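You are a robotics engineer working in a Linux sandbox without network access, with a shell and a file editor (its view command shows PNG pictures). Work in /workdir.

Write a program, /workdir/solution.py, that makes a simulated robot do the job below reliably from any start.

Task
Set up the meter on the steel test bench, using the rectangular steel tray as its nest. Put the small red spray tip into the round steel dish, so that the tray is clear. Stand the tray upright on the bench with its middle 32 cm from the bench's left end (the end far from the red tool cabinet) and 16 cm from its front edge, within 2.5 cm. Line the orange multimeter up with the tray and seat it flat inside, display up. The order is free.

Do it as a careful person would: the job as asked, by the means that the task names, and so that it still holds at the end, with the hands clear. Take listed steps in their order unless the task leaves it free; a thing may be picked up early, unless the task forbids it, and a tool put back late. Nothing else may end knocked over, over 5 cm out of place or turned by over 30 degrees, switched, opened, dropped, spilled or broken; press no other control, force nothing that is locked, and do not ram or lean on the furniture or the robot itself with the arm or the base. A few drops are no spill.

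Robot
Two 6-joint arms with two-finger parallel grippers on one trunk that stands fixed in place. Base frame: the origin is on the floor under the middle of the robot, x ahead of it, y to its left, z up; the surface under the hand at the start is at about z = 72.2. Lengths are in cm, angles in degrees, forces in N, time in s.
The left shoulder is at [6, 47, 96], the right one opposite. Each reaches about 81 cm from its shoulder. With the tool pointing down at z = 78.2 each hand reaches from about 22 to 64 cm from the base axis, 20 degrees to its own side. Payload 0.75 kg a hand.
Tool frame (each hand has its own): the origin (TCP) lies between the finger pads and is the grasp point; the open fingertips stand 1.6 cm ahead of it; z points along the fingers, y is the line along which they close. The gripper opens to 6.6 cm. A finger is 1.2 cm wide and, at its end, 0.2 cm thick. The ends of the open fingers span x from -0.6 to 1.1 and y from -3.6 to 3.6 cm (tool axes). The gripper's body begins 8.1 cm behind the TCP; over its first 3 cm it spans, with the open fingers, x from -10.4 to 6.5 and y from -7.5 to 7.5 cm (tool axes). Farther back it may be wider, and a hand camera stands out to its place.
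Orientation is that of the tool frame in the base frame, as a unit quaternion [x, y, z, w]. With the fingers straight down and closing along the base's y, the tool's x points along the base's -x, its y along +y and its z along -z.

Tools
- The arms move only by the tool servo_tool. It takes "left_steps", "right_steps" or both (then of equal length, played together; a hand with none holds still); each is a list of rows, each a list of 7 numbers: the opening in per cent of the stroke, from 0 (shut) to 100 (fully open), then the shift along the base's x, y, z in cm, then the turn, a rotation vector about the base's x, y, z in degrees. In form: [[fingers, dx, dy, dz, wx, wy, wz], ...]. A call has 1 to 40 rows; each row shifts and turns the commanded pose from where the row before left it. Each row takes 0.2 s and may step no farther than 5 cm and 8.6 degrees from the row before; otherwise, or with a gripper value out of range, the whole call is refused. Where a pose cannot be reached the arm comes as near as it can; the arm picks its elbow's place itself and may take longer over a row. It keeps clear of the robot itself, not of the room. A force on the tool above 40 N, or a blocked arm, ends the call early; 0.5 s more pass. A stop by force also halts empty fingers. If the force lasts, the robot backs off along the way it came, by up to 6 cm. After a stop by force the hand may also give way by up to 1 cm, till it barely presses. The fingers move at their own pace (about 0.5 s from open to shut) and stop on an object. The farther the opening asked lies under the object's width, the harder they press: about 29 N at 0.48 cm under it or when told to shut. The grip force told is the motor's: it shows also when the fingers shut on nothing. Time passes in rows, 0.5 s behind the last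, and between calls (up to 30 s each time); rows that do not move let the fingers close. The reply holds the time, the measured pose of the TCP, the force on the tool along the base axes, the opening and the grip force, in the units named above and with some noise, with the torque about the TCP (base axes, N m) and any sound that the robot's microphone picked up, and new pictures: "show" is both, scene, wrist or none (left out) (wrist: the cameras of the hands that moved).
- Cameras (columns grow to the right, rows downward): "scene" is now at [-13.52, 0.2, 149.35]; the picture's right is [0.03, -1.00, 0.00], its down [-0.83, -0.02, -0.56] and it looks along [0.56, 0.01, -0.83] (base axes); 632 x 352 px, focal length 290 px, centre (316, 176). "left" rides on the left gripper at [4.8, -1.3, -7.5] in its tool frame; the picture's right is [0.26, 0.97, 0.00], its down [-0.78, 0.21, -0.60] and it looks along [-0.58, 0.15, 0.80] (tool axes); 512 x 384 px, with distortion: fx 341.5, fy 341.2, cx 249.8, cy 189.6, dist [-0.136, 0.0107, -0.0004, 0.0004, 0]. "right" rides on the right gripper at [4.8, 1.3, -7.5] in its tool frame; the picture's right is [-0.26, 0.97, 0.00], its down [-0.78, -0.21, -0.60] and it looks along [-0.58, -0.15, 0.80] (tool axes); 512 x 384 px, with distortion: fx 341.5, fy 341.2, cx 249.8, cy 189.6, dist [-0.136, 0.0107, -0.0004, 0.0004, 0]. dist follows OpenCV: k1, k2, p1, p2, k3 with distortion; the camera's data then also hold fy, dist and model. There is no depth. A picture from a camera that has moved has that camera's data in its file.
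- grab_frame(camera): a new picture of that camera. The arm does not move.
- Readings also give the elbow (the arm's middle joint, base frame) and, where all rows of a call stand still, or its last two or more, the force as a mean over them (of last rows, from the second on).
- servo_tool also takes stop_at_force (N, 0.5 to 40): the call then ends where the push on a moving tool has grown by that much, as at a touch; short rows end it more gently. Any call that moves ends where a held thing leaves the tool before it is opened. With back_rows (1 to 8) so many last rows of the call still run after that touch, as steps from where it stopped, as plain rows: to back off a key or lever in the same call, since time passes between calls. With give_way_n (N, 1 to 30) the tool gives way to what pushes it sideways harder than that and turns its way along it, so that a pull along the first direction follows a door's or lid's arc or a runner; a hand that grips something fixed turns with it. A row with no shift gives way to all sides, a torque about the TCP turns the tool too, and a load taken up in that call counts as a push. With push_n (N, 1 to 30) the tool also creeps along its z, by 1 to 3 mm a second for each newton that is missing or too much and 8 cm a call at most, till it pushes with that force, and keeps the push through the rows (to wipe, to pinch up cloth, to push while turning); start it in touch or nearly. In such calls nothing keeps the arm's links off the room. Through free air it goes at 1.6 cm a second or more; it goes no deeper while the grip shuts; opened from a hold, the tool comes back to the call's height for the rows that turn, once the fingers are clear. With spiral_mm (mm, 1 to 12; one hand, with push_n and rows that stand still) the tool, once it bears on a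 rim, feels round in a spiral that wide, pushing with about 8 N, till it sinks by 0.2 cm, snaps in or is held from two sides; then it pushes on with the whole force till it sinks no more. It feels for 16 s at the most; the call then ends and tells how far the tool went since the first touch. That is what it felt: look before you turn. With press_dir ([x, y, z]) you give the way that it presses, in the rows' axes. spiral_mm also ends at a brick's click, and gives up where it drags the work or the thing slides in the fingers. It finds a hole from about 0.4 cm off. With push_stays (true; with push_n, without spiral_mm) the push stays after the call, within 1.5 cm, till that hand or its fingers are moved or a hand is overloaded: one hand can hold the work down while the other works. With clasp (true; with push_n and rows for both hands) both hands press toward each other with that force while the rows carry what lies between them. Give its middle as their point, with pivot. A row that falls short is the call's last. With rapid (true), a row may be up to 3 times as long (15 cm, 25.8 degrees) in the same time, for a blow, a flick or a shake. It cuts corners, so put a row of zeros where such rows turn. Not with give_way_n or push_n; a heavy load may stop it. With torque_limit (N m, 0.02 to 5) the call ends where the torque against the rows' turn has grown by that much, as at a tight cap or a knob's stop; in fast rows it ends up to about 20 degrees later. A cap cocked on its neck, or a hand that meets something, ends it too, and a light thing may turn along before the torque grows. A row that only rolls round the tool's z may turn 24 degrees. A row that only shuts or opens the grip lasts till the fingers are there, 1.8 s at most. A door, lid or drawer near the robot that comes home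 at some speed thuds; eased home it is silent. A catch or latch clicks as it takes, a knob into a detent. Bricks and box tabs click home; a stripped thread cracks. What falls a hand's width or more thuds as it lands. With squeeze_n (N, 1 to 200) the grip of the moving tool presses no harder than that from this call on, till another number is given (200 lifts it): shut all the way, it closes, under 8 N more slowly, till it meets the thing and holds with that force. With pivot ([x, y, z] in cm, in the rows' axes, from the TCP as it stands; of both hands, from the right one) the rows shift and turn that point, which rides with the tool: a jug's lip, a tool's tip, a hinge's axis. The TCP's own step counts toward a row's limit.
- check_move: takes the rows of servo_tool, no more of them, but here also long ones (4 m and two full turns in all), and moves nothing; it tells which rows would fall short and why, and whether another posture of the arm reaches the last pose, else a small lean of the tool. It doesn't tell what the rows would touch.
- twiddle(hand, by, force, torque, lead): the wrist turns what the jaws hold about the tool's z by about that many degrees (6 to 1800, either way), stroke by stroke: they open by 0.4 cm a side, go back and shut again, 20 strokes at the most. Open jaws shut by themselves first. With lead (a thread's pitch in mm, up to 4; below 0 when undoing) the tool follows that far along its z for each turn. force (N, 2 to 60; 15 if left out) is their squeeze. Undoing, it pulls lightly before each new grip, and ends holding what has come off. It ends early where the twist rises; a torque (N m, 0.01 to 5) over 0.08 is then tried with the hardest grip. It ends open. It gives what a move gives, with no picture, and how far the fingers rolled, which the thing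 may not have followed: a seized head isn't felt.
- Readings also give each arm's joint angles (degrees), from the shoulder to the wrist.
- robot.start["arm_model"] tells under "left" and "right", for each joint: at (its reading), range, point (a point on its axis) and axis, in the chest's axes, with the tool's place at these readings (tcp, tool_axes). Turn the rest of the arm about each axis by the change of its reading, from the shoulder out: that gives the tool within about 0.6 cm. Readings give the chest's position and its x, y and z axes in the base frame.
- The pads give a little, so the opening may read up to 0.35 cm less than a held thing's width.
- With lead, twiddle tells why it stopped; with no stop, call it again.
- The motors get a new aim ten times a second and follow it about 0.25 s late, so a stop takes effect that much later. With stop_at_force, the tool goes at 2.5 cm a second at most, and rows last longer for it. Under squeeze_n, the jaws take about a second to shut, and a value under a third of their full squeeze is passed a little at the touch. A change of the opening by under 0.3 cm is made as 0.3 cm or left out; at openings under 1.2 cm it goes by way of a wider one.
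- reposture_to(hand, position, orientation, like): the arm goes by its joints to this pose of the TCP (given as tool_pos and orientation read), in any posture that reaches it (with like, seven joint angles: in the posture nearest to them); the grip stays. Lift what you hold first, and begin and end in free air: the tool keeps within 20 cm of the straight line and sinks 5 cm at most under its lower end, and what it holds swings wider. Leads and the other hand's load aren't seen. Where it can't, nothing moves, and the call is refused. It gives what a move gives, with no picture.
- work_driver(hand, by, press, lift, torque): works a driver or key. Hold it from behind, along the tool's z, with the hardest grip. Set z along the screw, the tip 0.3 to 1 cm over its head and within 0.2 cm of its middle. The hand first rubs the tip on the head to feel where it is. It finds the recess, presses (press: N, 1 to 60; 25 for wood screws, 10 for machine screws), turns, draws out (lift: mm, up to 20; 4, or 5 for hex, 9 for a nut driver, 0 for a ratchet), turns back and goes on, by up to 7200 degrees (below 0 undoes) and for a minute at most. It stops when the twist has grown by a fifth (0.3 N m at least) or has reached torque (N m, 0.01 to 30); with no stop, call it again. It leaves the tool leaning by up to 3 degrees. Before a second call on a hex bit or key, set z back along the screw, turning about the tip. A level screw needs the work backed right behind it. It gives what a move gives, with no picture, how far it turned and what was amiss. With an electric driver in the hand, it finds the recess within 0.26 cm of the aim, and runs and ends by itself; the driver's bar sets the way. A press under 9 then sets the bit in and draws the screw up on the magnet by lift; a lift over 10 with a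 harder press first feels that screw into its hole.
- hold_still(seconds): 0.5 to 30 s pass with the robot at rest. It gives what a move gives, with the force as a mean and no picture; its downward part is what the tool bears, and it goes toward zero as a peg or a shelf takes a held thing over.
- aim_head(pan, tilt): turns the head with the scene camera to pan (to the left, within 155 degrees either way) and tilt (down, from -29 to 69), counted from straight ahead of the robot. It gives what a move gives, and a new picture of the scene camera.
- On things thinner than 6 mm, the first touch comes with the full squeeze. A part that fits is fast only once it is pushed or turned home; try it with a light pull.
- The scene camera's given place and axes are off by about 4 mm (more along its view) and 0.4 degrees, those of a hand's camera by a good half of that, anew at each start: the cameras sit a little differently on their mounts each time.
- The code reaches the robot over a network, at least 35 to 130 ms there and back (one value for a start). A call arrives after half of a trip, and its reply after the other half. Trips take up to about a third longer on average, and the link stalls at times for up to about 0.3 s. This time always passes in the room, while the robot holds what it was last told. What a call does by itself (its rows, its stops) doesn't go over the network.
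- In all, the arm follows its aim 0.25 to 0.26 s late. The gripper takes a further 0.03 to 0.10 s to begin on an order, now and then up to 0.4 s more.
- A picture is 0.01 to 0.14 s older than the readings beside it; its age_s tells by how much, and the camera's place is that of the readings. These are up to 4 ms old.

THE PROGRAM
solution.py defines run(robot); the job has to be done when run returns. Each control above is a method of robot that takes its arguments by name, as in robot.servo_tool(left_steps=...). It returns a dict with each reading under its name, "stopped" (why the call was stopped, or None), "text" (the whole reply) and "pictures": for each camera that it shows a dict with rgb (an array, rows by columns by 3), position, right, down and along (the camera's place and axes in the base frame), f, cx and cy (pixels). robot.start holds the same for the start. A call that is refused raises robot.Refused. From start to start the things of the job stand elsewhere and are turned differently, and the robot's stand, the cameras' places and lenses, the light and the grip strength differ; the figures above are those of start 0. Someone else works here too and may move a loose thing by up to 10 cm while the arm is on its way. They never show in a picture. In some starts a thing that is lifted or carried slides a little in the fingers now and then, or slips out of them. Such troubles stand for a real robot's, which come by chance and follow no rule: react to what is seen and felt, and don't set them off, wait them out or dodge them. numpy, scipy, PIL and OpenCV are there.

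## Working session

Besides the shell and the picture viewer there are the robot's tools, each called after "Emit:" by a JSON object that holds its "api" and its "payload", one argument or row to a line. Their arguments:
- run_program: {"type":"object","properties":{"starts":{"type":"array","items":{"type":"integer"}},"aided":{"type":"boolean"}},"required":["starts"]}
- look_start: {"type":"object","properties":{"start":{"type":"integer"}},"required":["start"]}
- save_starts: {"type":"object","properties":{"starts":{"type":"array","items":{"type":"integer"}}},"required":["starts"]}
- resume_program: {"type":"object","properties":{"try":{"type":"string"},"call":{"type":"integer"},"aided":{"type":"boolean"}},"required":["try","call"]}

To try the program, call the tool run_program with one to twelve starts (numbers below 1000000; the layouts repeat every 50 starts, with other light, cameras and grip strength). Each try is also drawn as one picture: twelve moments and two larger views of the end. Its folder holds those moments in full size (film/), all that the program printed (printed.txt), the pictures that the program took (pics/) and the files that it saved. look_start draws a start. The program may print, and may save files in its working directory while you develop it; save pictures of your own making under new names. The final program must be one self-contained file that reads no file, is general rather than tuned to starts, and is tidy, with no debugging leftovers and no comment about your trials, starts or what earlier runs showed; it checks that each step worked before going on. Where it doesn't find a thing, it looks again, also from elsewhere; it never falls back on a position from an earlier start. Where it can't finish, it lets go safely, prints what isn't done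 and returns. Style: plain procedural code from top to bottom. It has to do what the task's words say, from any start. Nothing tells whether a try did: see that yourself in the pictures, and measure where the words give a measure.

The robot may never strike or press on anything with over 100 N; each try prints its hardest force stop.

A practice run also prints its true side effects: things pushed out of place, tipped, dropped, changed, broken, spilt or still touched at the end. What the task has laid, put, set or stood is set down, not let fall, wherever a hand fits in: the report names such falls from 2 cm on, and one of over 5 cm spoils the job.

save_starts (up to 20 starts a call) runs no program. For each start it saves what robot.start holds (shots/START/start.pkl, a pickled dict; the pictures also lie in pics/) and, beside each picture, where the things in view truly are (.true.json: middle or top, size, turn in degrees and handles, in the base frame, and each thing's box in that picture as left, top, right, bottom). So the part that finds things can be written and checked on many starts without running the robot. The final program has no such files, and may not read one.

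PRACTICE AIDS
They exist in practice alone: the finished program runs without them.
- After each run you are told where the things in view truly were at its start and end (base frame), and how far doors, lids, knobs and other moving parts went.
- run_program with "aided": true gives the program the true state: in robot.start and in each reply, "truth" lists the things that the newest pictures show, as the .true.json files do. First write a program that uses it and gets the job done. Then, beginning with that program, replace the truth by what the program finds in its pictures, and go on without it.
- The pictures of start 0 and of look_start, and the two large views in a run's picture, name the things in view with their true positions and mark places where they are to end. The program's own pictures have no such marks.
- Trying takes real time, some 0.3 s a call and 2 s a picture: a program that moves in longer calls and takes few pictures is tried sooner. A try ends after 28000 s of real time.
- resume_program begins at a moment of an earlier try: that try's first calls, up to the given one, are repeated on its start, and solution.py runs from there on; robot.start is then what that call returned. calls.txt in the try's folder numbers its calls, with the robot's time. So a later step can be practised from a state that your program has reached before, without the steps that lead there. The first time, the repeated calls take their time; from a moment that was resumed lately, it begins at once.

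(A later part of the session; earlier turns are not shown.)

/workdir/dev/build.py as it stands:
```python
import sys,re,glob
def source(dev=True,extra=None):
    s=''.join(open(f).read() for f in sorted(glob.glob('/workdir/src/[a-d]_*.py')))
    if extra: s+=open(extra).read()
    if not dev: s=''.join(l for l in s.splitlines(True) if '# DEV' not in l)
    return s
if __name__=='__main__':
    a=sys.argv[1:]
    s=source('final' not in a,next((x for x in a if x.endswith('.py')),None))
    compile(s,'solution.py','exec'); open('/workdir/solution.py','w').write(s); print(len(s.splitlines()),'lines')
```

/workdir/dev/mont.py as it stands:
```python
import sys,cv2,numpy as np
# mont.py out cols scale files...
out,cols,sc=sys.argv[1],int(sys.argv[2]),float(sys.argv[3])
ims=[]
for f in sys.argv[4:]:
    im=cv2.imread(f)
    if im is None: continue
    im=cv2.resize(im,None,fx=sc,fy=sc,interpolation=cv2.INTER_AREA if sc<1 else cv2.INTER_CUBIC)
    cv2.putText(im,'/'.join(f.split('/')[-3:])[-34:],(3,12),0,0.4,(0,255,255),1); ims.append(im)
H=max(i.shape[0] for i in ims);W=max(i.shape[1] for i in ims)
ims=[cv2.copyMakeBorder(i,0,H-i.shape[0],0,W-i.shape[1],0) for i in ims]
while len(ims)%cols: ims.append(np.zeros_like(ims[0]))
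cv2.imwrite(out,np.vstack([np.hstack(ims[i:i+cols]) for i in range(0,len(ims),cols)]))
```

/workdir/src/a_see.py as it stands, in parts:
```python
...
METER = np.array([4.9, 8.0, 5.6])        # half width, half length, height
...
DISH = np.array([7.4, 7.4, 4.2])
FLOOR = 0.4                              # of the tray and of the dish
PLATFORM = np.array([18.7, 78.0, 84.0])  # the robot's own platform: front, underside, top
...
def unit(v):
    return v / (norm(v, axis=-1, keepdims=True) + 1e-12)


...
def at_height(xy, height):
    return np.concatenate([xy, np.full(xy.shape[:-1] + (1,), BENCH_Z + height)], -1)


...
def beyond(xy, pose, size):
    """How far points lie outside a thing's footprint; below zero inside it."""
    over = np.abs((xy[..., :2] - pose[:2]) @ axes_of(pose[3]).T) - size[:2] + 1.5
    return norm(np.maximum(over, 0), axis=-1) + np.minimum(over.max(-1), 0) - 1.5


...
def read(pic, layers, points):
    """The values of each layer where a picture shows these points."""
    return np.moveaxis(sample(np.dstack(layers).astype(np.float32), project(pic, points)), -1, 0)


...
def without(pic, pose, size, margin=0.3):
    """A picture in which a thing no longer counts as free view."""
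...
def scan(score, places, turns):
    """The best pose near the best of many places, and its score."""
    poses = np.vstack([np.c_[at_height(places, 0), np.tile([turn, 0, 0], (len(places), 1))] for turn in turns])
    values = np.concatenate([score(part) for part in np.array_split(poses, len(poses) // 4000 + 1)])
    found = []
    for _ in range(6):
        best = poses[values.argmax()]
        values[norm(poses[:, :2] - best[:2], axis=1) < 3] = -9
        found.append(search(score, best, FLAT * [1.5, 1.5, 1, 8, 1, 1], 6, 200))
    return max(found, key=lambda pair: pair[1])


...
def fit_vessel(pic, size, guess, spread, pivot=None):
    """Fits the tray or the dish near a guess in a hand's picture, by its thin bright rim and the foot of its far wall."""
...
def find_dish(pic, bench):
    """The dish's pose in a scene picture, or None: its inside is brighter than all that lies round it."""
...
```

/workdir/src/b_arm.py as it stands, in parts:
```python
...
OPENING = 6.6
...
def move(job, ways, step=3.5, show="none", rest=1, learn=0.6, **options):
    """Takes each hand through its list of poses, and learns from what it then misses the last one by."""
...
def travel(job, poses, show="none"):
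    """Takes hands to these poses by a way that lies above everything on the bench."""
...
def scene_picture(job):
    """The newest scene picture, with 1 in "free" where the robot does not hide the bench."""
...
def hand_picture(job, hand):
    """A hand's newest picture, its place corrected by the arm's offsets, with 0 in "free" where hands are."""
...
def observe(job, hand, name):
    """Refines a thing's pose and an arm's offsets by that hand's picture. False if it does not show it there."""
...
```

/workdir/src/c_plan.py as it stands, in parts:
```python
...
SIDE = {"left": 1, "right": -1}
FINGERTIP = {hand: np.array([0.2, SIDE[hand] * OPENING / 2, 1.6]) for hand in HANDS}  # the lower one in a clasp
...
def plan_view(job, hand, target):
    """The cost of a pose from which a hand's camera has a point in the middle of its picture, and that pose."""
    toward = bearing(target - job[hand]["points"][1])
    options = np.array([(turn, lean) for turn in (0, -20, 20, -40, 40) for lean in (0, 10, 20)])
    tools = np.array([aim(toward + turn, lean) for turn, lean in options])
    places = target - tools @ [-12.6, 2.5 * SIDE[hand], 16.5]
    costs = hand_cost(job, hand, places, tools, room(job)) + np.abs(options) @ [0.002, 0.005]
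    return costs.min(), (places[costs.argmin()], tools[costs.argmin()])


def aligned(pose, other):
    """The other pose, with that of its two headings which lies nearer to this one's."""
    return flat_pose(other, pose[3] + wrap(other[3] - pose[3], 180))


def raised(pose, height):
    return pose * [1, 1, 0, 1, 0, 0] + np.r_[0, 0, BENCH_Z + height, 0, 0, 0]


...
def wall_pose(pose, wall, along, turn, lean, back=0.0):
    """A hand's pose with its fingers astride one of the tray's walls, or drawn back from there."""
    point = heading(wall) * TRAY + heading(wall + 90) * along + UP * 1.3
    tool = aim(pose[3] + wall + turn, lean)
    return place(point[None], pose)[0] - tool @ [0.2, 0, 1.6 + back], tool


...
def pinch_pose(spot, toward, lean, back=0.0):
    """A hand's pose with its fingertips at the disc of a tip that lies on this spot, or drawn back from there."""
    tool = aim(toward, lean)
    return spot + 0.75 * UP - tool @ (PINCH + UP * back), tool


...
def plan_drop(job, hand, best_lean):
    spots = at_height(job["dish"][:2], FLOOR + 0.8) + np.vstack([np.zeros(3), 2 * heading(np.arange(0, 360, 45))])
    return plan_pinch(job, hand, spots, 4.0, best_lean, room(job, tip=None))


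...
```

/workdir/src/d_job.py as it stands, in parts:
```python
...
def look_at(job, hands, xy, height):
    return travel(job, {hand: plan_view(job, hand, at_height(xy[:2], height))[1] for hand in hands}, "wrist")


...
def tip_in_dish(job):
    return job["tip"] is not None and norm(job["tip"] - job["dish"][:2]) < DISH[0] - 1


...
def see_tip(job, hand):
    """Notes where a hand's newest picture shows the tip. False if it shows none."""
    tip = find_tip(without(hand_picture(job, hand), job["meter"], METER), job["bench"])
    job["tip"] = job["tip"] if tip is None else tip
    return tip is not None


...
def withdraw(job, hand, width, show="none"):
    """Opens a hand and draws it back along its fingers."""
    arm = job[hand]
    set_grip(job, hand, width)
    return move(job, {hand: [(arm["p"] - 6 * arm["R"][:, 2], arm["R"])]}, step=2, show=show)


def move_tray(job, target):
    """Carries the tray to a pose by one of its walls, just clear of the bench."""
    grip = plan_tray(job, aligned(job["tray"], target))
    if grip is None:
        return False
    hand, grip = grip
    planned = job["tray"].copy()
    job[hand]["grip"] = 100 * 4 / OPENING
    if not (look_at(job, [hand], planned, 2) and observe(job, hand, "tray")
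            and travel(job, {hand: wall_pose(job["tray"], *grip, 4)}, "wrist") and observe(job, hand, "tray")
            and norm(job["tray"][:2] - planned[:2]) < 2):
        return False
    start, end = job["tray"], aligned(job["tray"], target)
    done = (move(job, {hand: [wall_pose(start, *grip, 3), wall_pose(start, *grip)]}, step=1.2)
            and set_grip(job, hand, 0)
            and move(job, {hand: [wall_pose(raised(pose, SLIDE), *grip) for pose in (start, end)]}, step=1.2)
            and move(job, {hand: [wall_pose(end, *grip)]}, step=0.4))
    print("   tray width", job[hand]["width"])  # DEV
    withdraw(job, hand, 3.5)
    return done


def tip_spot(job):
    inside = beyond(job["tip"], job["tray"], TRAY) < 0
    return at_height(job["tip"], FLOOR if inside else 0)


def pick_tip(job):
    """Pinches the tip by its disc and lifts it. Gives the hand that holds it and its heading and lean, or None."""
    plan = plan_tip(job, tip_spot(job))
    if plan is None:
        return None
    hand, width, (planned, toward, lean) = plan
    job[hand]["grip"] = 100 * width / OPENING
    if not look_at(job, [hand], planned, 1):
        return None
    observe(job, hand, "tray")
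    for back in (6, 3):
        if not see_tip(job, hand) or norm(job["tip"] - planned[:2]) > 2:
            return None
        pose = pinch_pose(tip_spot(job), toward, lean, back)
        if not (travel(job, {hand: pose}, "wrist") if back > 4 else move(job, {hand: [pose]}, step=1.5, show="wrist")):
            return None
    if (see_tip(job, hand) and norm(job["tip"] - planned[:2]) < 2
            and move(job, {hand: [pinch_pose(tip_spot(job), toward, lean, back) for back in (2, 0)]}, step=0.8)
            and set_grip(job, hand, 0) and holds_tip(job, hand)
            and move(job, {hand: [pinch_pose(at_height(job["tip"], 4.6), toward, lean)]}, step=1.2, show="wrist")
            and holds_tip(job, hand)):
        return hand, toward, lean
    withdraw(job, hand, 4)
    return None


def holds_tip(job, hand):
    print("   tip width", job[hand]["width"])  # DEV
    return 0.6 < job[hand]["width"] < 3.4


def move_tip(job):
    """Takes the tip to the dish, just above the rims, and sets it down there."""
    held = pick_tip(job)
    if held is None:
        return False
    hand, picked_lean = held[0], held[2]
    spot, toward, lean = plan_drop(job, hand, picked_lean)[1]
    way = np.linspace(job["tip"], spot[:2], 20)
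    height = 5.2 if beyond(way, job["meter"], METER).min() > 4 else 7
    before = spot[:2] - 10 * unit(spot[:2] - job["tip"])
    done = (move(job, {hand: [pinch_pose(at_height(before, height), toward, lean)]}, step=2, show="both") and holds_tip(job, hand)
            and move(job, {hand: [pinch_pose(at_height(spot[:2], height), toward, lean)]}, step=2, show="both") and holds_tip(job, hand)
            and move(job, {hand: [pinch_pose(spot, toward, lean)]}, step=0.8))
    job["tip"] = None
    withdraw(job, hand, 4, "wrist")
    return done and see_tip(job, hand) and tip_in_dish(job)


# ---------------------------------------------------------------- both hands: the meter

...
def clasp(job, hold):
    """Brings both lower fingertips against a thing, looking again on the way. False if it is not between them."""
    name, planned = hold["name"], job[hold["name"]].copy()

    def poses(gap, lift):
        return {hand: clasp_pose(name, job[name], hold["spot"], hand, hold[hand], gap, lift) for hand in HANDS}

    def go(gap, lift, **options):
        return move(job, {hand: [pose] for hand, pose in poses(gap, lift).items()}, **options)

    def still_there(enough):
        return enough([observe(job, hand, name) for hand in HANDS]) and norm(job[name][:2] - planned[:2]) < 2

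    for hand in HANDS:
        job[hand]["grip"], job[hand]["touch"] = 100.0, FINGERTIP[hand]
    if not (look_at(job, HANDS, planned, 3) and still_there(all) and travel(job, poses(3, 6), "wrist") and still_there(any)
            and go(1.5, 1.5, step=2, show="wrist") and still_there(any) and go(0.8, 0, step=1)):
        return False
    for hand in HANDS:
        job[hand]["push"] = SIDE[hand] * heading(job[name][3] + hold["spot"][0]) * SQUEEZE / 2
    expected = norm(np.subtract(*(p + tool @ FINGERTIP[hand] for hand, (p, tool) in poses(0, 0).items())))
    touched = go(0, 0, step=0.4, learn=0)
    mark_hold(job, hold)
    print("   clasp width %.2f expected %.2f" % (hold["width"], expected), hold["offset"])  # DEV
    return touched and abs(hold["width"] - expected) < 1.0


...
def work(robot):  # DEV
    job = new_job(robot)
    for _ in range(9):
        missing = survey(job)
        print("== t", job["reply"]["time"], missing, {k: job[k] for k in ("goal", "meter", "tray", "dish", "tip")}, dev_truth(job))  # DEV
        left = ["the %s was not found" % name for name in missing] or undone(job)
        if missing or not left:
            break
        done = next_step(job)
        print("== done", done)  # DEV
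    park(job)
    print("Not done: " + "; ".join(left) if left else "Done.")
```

View /workdir/viz/a.png

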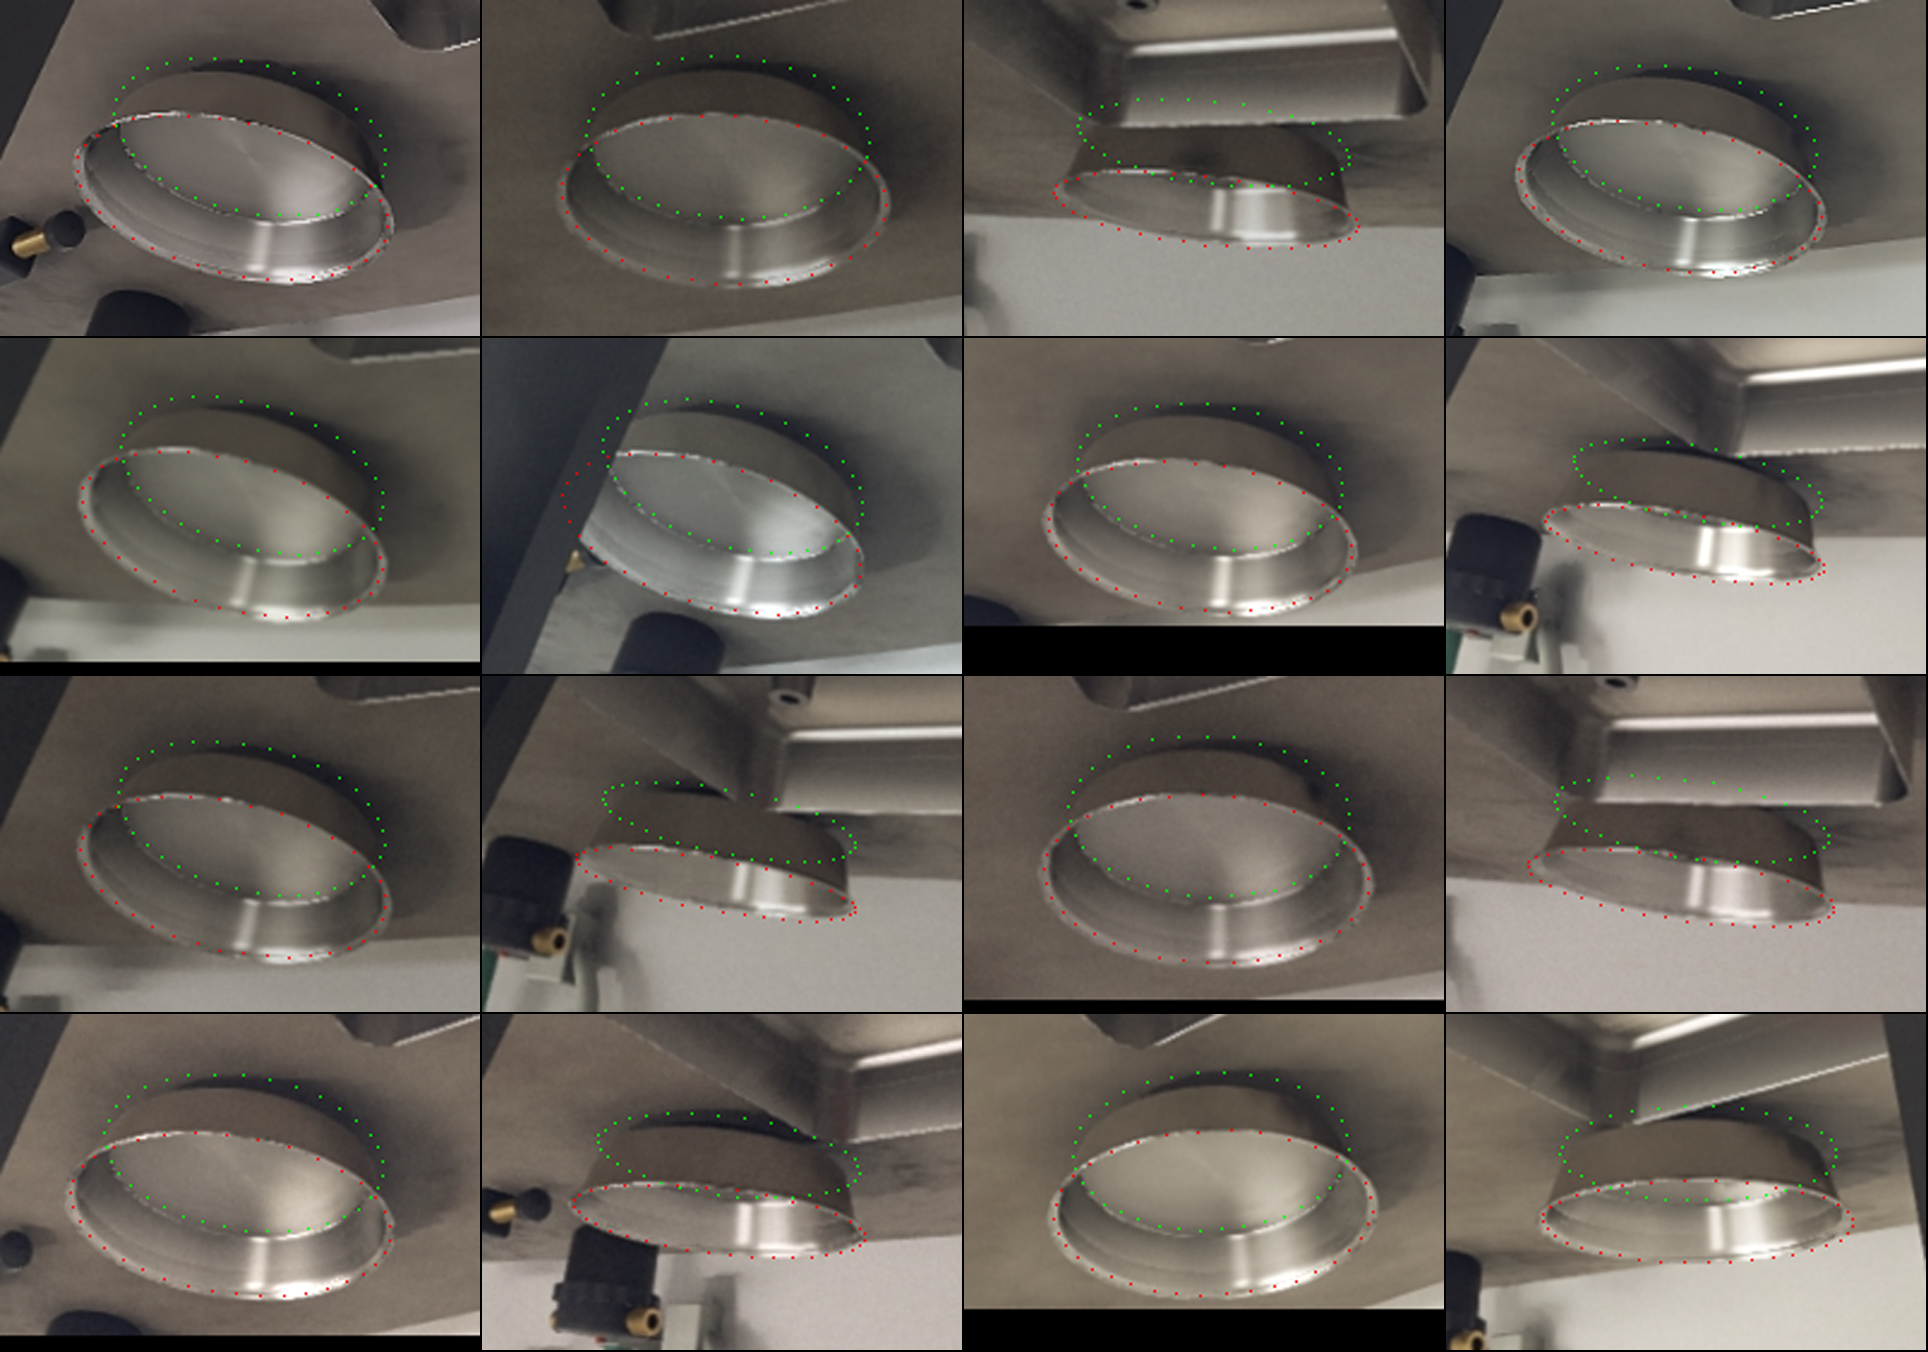

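```bash
cd /workdir; python3 - <<'EOF'
s=open('src/a_see.py').read()
s=s.replace("FLOOR = 0.4                              # of the tray and of the dish","TRAY_FLOOR, DISH_FLOOR = 0.4, 1.4")
import re
s=re.sub(r"(?<![A-Z_])FLOOR","TRAY_FLOOR",s)
open('src/a_see.py','w').write(s)
s=open('src/c_plan.py').read()
s=s.replace("FLOOR + 0.8","DISH_FLOOR + 0.4").replace("[-12.6, 2.5 * SIDE[hand], 16.5]","[-10.5, 2.5 * SIDE[hand], 17.5]").replace("for lean in (0, 10, 20)])","for lean in (0, 10, 20, 30)])")
open('src/c_plan.py','w').write(s)
s=open('src/d_job.py').read()
s=re.sub(r"(?<![A-Z_])FLOOR","TRAY_FLOOR",s)
s=s.replace('''    job[hand]["grip"] = 100 * 4 / OPENING
    if not (look''','''    if not (look''')
s=s.replace('''    start, end = job["tray"], aligned(job["tray"], target)
    done = (move(job, {hand: [wall_pose(start, *grip, 3), wall_pose(start, *grip)]}, step=1.2)''','''    start, end = job["tray"], aligned(job["tray"], target)
    job[hand]["grip"] = 100 * 4 / OPENING
    done = (move(job, {hand: [wall_pose(start, *grip, 3), wall_pose(start, *grip)]}, step=0.8)''')
s=s.replace('''    job[hand]["grip"] = 100 * width / OPENING
    if not look_at(job, [hand], planned, 1):
        return None
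    observe(job, hand, "tray")
''','''    if not look_at(job, [hand], planned, 1):
        return None
    observe(job, hand, "tray")
    job[hand]["grip"] = 100 * width / OPENING
''')
a=s.index('def move_tip'); b=s.index('# ---------------------------------------------------------------- both hands')
s=s[:a]+'''def see_dish(job, hand):
    """Notes where a hand's newest picture shows the dish. False if it is not near where it was."""
    pic = without(hand_picture(job, hand), job["meter"], METER)
    fit = fit_vessel(pic, DISH, job["dish"], np.array([3, 3, 0.2, 1, 0.5, 0.5]), pic["pivot"])
    print("   see_dish", fit["pose"], fit["view"], fit["found"])  # DEV
    if fit["view"] < 0.15 or fit["found"] < 0.7:
        return False
    job["dish"] = raised(fit["pose"], 0)
    return True


def move_tip(job):
    """Takes the tip to the dish, just above the rims, and sets it down there; failing that, puts it back."""
    held = pick_tip(job)
    if held is None:
        return False
    hand, pinch = held
    for short in (10, 0, 0):
        spot, toward, lean = plan_drop(job, hand, pinch[2])[1]
        height = 5.2 if beyond(np.linspace(pinch[0], spot, 20), job["meter"], METER).min() > 4 else 7
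        above = at_height(spot[:2] - short * unit(spot[:2] - pinch[0][:2]), height)
        done = (move(job, {hand: [pinch_pose(above, toward, lean)]}, step=2, show="wrist")
                and holds_tip(job, hand) and see_dish(job, hand))
        if not done or norm(above[:2] - job["dish"][:2]) < 3.2:
            break
    if done:
        move(job, {hand: [pinch_pose(spot, toward, lean)]}, step=0.7)
    elif holds_tip(job, hand):
        move(job, {hand: [pinch_pose(at_height(pinch[0][:2], height), *pinch[1:]), pinch_pose(*pinch)]}, step=1.2)
    job["tip"] = None
    withdraw(job, hand, 4, "wrist")
    return see_tip(job, hand) and tip_in_dish(job)


'''+s[b:]
s=s.replace("        return hand, toward, lean\n","        return hand, (tip_spot(job), toward, lean)\n").replace("Gives the hand that holds it and its heading and lean, or None.","Gives the hand that holds it and its pinch, or None.")
s=s.replace('''    return travel(job, {hand: plan_view''','''    for hand in hands:
        job[hand]["grip"] = 100.0
    return travel(job, {hand: plan_view''')
s=s.replace('''job[hand]["grip"], job[hand]["touch"] = 100.0, FINGERTIP[hand]''','''job[hand]["touch"] = FINGERTIP[hand]''')
s=s.replace("for _ in range(9):","for _ in range(6):")
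open('src/d_job.py','w').write(s)
EOF
python3 dev/build.py
```

```text
1286 lines
```

Emit:
{"api": "run_program", "payload": {
  "starts": [13],
  "aided": true
}}

```text
start 13: the program ran to its end; ended at 164 s after 63 calls; force stops 0; side effects: none; picture: runs/016_start13/film.png
truly, at the start (base frame, cm): red spray tip middle [40.2, 22.0, 74.0], turned -90.0 degrees; parts dish top [56.3, 4.3, 73.6], turned 105.0 degrees; steel drip tray middle [40.2, 22.0, 73.9], turned -90.0 degrees; the steel test bench top [42.0, 15.0, 72.2], turned -90.0 degrees; orange multimeter middle [31.0, -12.3, 75.0], turned 78.0 degrees; drip tray top [40.2, 22.0, 72.6], turned -90.0 degrees; steel parts dish middle [56.3, 4.3, 74.3], turned 105.0 degrees; brass hose nipple middle [27.0, -36.2, 73.9], turned -50.0 degrees; black spray gun middle [53.5, -23.7, 73.8], turned -80.0 degrees; brass hose union middle [44.2, -39.4, 73.7], turned -110.0 degrees; black filter housing middle [70.2, -18.3, 76.6], turned -90.0 degrees
truly, at the end (base frame, cm): red spray tip middle [40.7, 6.1, 74.0], turned -91.0 degrees; parts dish top [56.3, 4.3, 73.6], turned 105.0 degrees; steel drip tray middle [36.7, 10.4, 73.9], turned -92.0 degrees; the steel test bench top [42.0, 15.0, 72.2], turned -90.0 degrees; orange multimeter middle [31.0, -12.3, 75.0], turned 78.0 degrees; drip tray top [36.7, 10.4, 72.6], turned -92.0 degrees; motor shaft middle [32.8, -59.4, 83.5], turned to 0.0 degrees (shut 0.0, open 360.0); brass hose nipple middle [27.0, -36.2, 73.9], turned -50.0 degrees; brass hose union middle [44.2, -39.4, 73.7], turned -110.0 degrees
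truly, parts that move: motor shaft turns from 0 (shut) to 360 (open) degrees: 0 at the start, 0 to 0 on the way, 0 at the end
([-0.03, -0.01, -0.05]), array([ 18.,  40., -43.]), 20)
   tip width 2.64
   #47 ('l', array([-0.09,  0.06, -0.05]), array([-41.,  22.,  63.]), 16)
   tip width 2.64
   see_dish [57.46 -3.22 72.22 -2.11  0.08  0.02] 0.3581081081081081 0.4716981132075472
   tip width 2.64
   #48 ('l', array([-0.03,  0.09, -0.14]), array([ 19.,  36., -45.]), 18)
   #50 ('l', array([0.02, 0.08, 0.05]), array([ 18.,  40., -45.]), 19)
   tip [41.  6.] 2.6104455
== done False
   #51 ('l', array([ 0.37, -0.08,  0.15]), array([ 3., 88.,  6.]), 8)
   meter [ 31.46 -11.9   72.2   78.36   0.     0.  ] 0.9307692307692308 1.0
   tray [36.77 10.57 72.2  87.07  0.    0.  ] 0.5814394296150397
   dish [57.14  4.96] 0.5117084
   tip [41.   6.5] 3.9304974
== t 134.2 [] {'goal': array([37.09, 10.68, 72.2 , 89.5 ,  0.  ,  0.  ]), 'meter': array([ 31.46, -11.9 ,  72.2 ,  78.35,   0.  ,   0.  ]), 'tray': array([37.04, 10.84, 72.2 , 88.87, -0.  , -0.  ]), 'dish': array([57.14,  4.96, 72.2 , -2.08,  0.  , -0.  ]), 'tip': array([40.86,  6.53])} [('y tip', [40.8, 6.1, 74.0], -91.0, 0), (' tray', [36.7, 10.5, 73.9], -92.0, 0), ('meter', [31.0, -12.3, 75.0], 78.0, 0)]
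   plan_tip (np.float64(1.3060052052429216), 'left', 5.4, (array([40.86,  6.53, 72.6 ]), np.float64(-79.25746524054146), 18)) (np.float64(0.6953532831523009), (array([57.14,  4.96, 74.  ]), np.float64(-24.41699124015127), 36))
   #53 ('l', array([ 0.11, -0.32,  0.12]), array([ 3., 67.,  3.]), 16)
   observe left tray [-0.   -0.04 -0.03  0.14 -0.39 -0.02] view 0.65 found 0.98 chi 0.7 [0.18 0.34 0.2  0.35 1.23 0.62]
   tip [41.   5.5] 3.8105721
   #54 ('l', array([-0.21,  0.11, -0.07]), array([ 18.,  41., -45.]), 7)
   tip [41.  6.] 2.8076289
   #55 ('l', array([-0.09, -0.05,  0.1 ]), array([ 19.,  39., -46.]), 18)
   tip [41.  6.] 2.852929
   #56 ('l', array([-0.07, -0.03,  0.05]), array([ 20.,  36., -46.]), 20)
   tip width 2.64
   #58 ('l', array([ 0.01, -0.04,  0.22]), array([ 18.,  40., -44.]), 15)
   tip width 2.64
   #59 ('l', array([-0.05, -0.03, -0.11]), array([-40.,  22.,  62.]), 17)
   tip width 2.64
   see_dish [57.32 -3.6  72.13 -2.08  0.28  0.42] 0.3716216216216216 0.4727272727272727
   tip width 2.64
   #60 ('l', array([-0.24,  0.02, -0.07]), array([ 20.,  36., -46.]), 16)
   #62 ('l', array([ 0.06, -0.05,  0.16]), array([ 19.,  40., -46.]), 19)
   tip [41.  6.] 2.4548082
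== done False
   #63 ('l', array([0.4 , 0.21, 0.02]), array([ 3., 88.,  7.]), 9)
Not done: the tip is not in the dish; the meter is not seated in the tray
```

```bash
cd /workdir; sed 's/np.float64//g; s/array//g' runs/016_start13/printed.txt | cut -c1-230 | sed -n 7,66p; P=runs/016_start13/pics; ls $P | grep left.png | tr '\n' ' '
```

```text
   plan_tray left (0, 0, -90, 0) 0.0
   #3 ('l', ([-0.14,  0.05,  0.26]), ([ 0., 62.,  5.]), 13)
   observe left tray [-0.24  0.62 -0.    0.23 -2.64  1.67] view 0.81 found 1.00 chi 3.9 [0.11 0.22 0.22 0.28 0.76 0.52]
   #4 ('l', ([-0.14, -0.04,  0.04]), ([ 3., 44., 28.]), 7)
   observe left tray [ 0.02 -0.26 -0.04 -0.07  0.03  0.09] view 0.28 found 1.00 chi 0.6 [1.22 0.19 1.14 0.43 1.56 4.07]
   #5 ('l', ([ 0.09, -0.05,  0.01]), ([ 3., 39., 28.]), 6)
   #7 ('l', ([ 0.17, -0.11,  0.22]), ([ 3., 45., 43.]), 16)
   #8 ('l', ([ 0.02,  0.04, -0.03]), ([ 2., 44., 43.]), 15)
   tray width 0.24
   #10 ('l', ([-0.02, -0.03,  0.07]), ([ 3., 53., 43.]), 10)
== done True
   #11 ('l', ([0.35, 0.05, 0.14]), ([ 3., 88.,  6.]), 9)
   meter [ 31.46 -11.9   72.2   78.3    0.     0.  ] 0.9307692307692308 1.0
   tray [36.87 10.75 72.2  88.78 -0.   -0.  ] 0.5530783593715388
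   dish [57.06  4.94] 0.49530545
   tip [37. 11.] 3.404645
== t 27.4 [] {'goal': ([37.09, 10.68, 72.2 , 89.5 ,  0.  ,  0.  ]), 'meter': ([ 31.46, -11.9 ,  72.2 ,  78.35,   0.  ,   0.  ]), 'tray': ([36.87, 10.75, 72.2 , 88.78, -0.  , -0.  ]), 'dish': ([57.06,  4.94, 72.2 , -2.75, -0.  , -0
   plan_tip ((0.9792294025990647), 'left', 5.4, (([36.81, 10.89, 72.6 ]), (-94.52459037741464), 18)) ((0.7641182914879536), (([55.64,  6.35, 74.  ]), (-39.47880428205172), 27))
   #13 ('l', ([0.24, 0.2 , 0.11]), ([ 3., 62.,  4.]), 13)
   observe left tray [ 0.34  0.23 -0.05  0.46 -0.61 -0.02] view 0.76 found 1.00 chi 0.8 [0.1  0.2  0.27 0.31 0.8  0.49]
   tip [37.  10.5] 5.383813
   #14 ('l', ([-0.29,  0.32, -0.25]), ([ 25.,  40., -69.]), 8)
   tip [37.  10.5] 5.4913416
   #15 ('l', ([-0.07,  0.07, -0.02]), ([ 27.,  36., -71.]), 13)
   tip [37.  10.5] 5.579835
   #16 ('l', ([0.  , 0.03, 0.04]), ([ 29.,  33., -72.]), 16)
   tip width 2.64
   #18 ('l', ([-0.04,  0.03, -0.01]), ([ 26.,  38., -68.]), 17)
   tip width 2.64
   #19 ('l', ([ 0.01,  0.07, -0.  ]), ([-3., 23., 10.]), 17)
   tip width 2.64
   see_dish [59.56  4.86 72.17 -2.75  0.15  0.18] 0.2972972972972973 0.38636363636363635
   tip width 2.64
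   #20 ('l', ([0.16, 0.05, 0.03]), ([ 28.,  34., -71.]), 16)
   #22 ('l', ([ 0.04,  0.15, -0.02]), ([ 25.,  40., -69.]), 17)
   tip [36.5 10.5] 5.6891484
== done False
   #23 ('l', ([0.23, 0.13, 0.14]), ([ 3., 88.,  6.]), 8)
   meter [ 31.46 -11.9   72.2   78.3    0.     0.  ] 0.9307692307692308 1.0
   tray [36.84 10.75 72.2  88.87  0.   -0.  ] 0.586182287133818
   dish [57.07  4.96] 0.5058738
   tip [37. 11.] 3.577868
== t 58.5 [] {'goal': ([37.09, 10.68, 72.2 , 89.5 ,  0.  ,  0.  ]), 'meter': ([ 31.46, -11.9 ,  72.2 ,  78.35,   0.  ,   0.  ]), 'tray': ([37.03, 10.82, 72.2 , 88.91, -0.  , -0.  ]), 'dish': ([57.07,  4.96, 72.2 , -0.36,  0.  , -0
   plan_tip ((1.0125108523276438), 'left', 5.4, (([36.76, 10.91, 72.6 ]), (-94.55950685303236), 18)) ((0.7973997412165328), (([57.07,  4.96, 74.  ]), (-39.45384216236465), 27))
   #25 ('l', ([ 0.12, -0.12,  0.31]), ([ 3., 62.,  3.]), 14)
   observe left tray [ 0.02  0.07 -0.05  0.07 -0.31 -0.03] view 0.75 found 1.00 chi 0.1 [0.1  0.19 0.27 0.31 0.78 0.5 ]
   tip [37.  10.5] 5.4105935
   #26 ('l', ([-0.08, -0.04,  0.09]), ([ 26.,  39., -70.]), 7)
   tip [36.5 10.5] 5.679859
   #27 ('l', ([ 0.  , -0.11,  0.01]), ([ 27.,  36., -71.]), 16)
   tip [36.5 10.5] 6.050033
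   #28 ('l', ([-0.06, -0.06, -0.05]), ([ 29.,  33., -72.]), 15)
   tip width 2.64
   #30 ('l', ([-0.02, -0.04,  0.14]), ([ 26.,  38., -68.]), 15)
   tip width 2.64
   #31 ('l', ([-0.06,  0.15, -0.02]), ([-2., 26.,  8.]), 18)
   tip width 2.64
   see_dish [61.28  5.29 72.19 -0.36  0.05  0.22] 0.3783783783783784 0.26785714285714285
   tip width 2.64
   #32 ('l', ([ 0.07, -0.02, -0.05]), ([ 29.,  33., -72.]), 14)
000_left.png 003_left.png 004_left.png 016_left.png 017_left.png 019_left.png 022_left.png 024_left.png 028_left.png 032_left.png 033_left.png 035_left.png 038_left.png 040_left.png 044_left.png 048_left.png 049_left.png 053_left.png 054_left.png 056_left.png 059_left.png 061_left.png 065_left.png 069_left.png 070_left.png 072_left.png 075_left.png 076_left.png 080_left.png 
```

```bash
cd /workdir; sed 's/np.float64//g; s/array//g' runs/016_start13/printed.txt | cut -c1-230 | sed -n 67,112p; P=runs/016_start13/pics; python3 dev/mont.py viz/a.png 4 0.9 $P/003_left.png $P/016_left.png $P/017_left.png $P/019_left.png $P/022_left.png $P/024_left.png $P/028_left.png $P/061_left.png
```

```text
   #34 ('l', ([-0.08,  0.09,  0.07]), ([ 26.,  39., -70.]), 18)
   tip [36.5 10.5] 5.826548
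== done False
   #35 ('l', ([ 0.18,  0.03, -0.1 ]), ([ 3., 88.,  6.]), 9)
   meter [ 31.46 -11.9   72.2   78.36   0.     0.  ] 0.9307692307692308 1.0
   tray [36.84 10.71 72.2  88.91 -0.    0.  ] 0.5818926215621646
   dish [57.06  4.97] 0.5044609
   tip [37. 11.] 3.8398926
== t 89.4 [] {'goal': ([37.09, 10.68, 72.2 , 89.5 ,  0.  ,  0.  ]), 'meter': ([ 31.46, -11.9 ,  72.2 ,  78.35,   0.  ,   0.  ]), 'tray': ([37.04, 10.83, 72.2 , 88.89, -0.  , -0.  ]), 'dish': ([57.06,  4.97, 72.2 , -2.13, -0.  ,  0
   plan_tip ((1.0091618885993832), 'left', 5.4, (([36.66, 10.92, 72.6 ]), (-94.64182772283306), 18)) ((0.794050777488272), (([57.06,  4.97, 74.  ]), (-39.451682539761116), 27))
   #37 ('l', ([ 0.15, -0.2 ,  0.06]), ([ 3., 62.,  4.]), 14)
   observe left tray [-0.02  0.06 -0.09  0.01 -0.3  -0.11] view 0.76 found 1.00 chi 0.1 [0.1  0.19 0.27 0.3  0.76 0.5 ]
   tip [37.  10.5] 5.4125547
   #38 ('l', ([-0.02, -0.02,  0.05]), ([ 26.,  39., -70.]), 8)
   tip [41.   5.5] 3.4945621
== done False
   #39 ('l', ([ 0.25,  0.05, -0.12]), ([ 3., 88.,  6.]), 10)
   meter [ 31.46 -11.9   72.2   78.35   0.     0.  ] 0.9307692307692308 1.0
   tray [36.85 10.77 72.2  88.81 -0.    0.  ] 0.542583925193628
   dish [57.11  4.99] 0.5115447
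   tip [41.5  6.5] 3.5201464
== t 103.5 [] {'goal': ([37.09, 10.68, 72.2 , 89.5 ,  0.  ,  0.  ]), 'meter': ([ 31.46, -11.9 ,  72.2 ,  78.35,   0.  ,   0.  ]), 'tray': ([37.04, 10.83, 72.2 , 88.86, -0.  , -0.  ]), 'dish': ([57.11,  4.99, 72.2 , -2.11, -0.  ,  
   plan_tip ((1.302518556863013), 'left', 5.4, (([41.13,  6.72, 72.6 ]), (-78.90329861518182), 18)) ((0.6918666347723924), (([57.11,  4.99, 74.  ]), (-24.418778248255045), 36))
   #41 ('l', ([-0.13, -0.12,  0.29]), ([ 3., 67.,  3.]), 17)
   observe left tray [-0.02  0.15 -0.05  0.03 -0.51 -0.05] view 0.63 found 0.99 chi 0.1 [0.19 0.38 0.19 0.37 1.35 0.65]
   tip [41.   5.5] 3.0672035
   #42 ('l', ([-0.06,  0.1 ,  0.12]), ([ 18.,  41., -45.]), 8)
   tip [41.  7.] 2.7799206
   #43 ('l', ([ 0.18, -0.07,  0.22]), ([ 19.,  38., -46.]), 11)
   tip [41.  6.] 3.8859491
   #44 ('l', ([-0.13,  0.  , -0.12]), ([ 19.,  37., -45.]), 19)
   tip width 2.64
   #46 ('l', ([-0.03, -0.01, -0.05]), ([ 18.,  40., -43.]), 20)
   tip width 2.64
   #47 ('l', ([-0.09,  0.06, -0.05]), ([-41.,  22.,  63.]), 16)
   tip width 2.64
   see_dish [57.46 -3.22 72.22 -2.11  0.08  0.02] 0.3581081081081081 0.4716981132075472
   tip width 2.64
   #48 ('l', ([-0.03,  0.09, -0.14]), ([ 19.,  36., -45.]), 18)
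   #50 ('l', ([0.02, 0.08, 0.05]), ([ 18.,  40., -45.]), 19)
   tip [41.  6.] 2.6104455
== done False
   #51 ('l', ([ 0.37, -0.08,  0.15]), ([ 3., 88.,  6.]), 8)
   meter [ 31.46 -11.9   72.2   78.36   0.     0.  ] 0.9307692307692308 1.0
   tray [36.77 10.57 72.2  87.07  0.    0.  ] 0.5814394296150397
   dish [57.14  4.96] 0.5117084
```

View /workdir/viz/a.png

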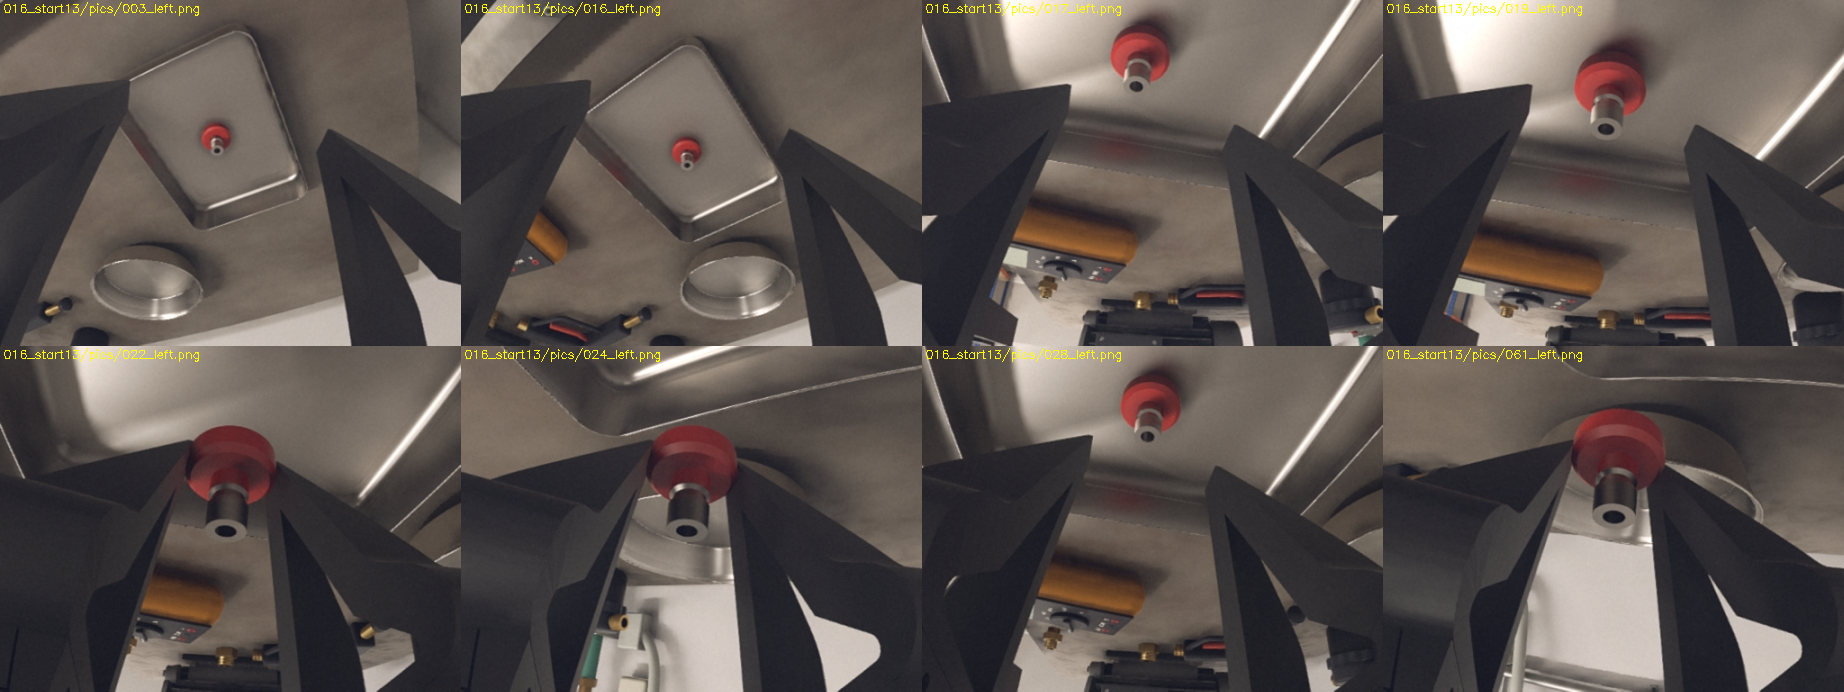

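```bash
cd /workdir; python3 - <<'EOF'
s=open('src/d_job.py').read()
a=s.index('def see_dish'); b=s.index('def move_tip')
s=s[:a]+'''def see_dish(job):
    """Notes where the newest scene picture shows the dish. False if it shows none."""
    dish = find_dish(without(scene_picture(job), job["meter"], METER), job["bench"])
    job["dish"] = job["dish"] if dish is None else dish
    return dish is not None or True


'''+s[b:]
s=s.replace('''step=2, show="wrist")
                and holds_tip(job, hand) and see_dish(job, hand))''','''step=2, show="both")
                and holds_tip(job, hand) and see_dish(job))''')
s=s.replace('''step=1.2, show="wrist")
            and holds_tip(job, hand)):''','''step=1.2, show="both")
            and holds_tip(job, hand)):''')
open('src/d_job.py','w').write(s)
EOF
python3 dev/build.py
```

```text
1282 lines
```

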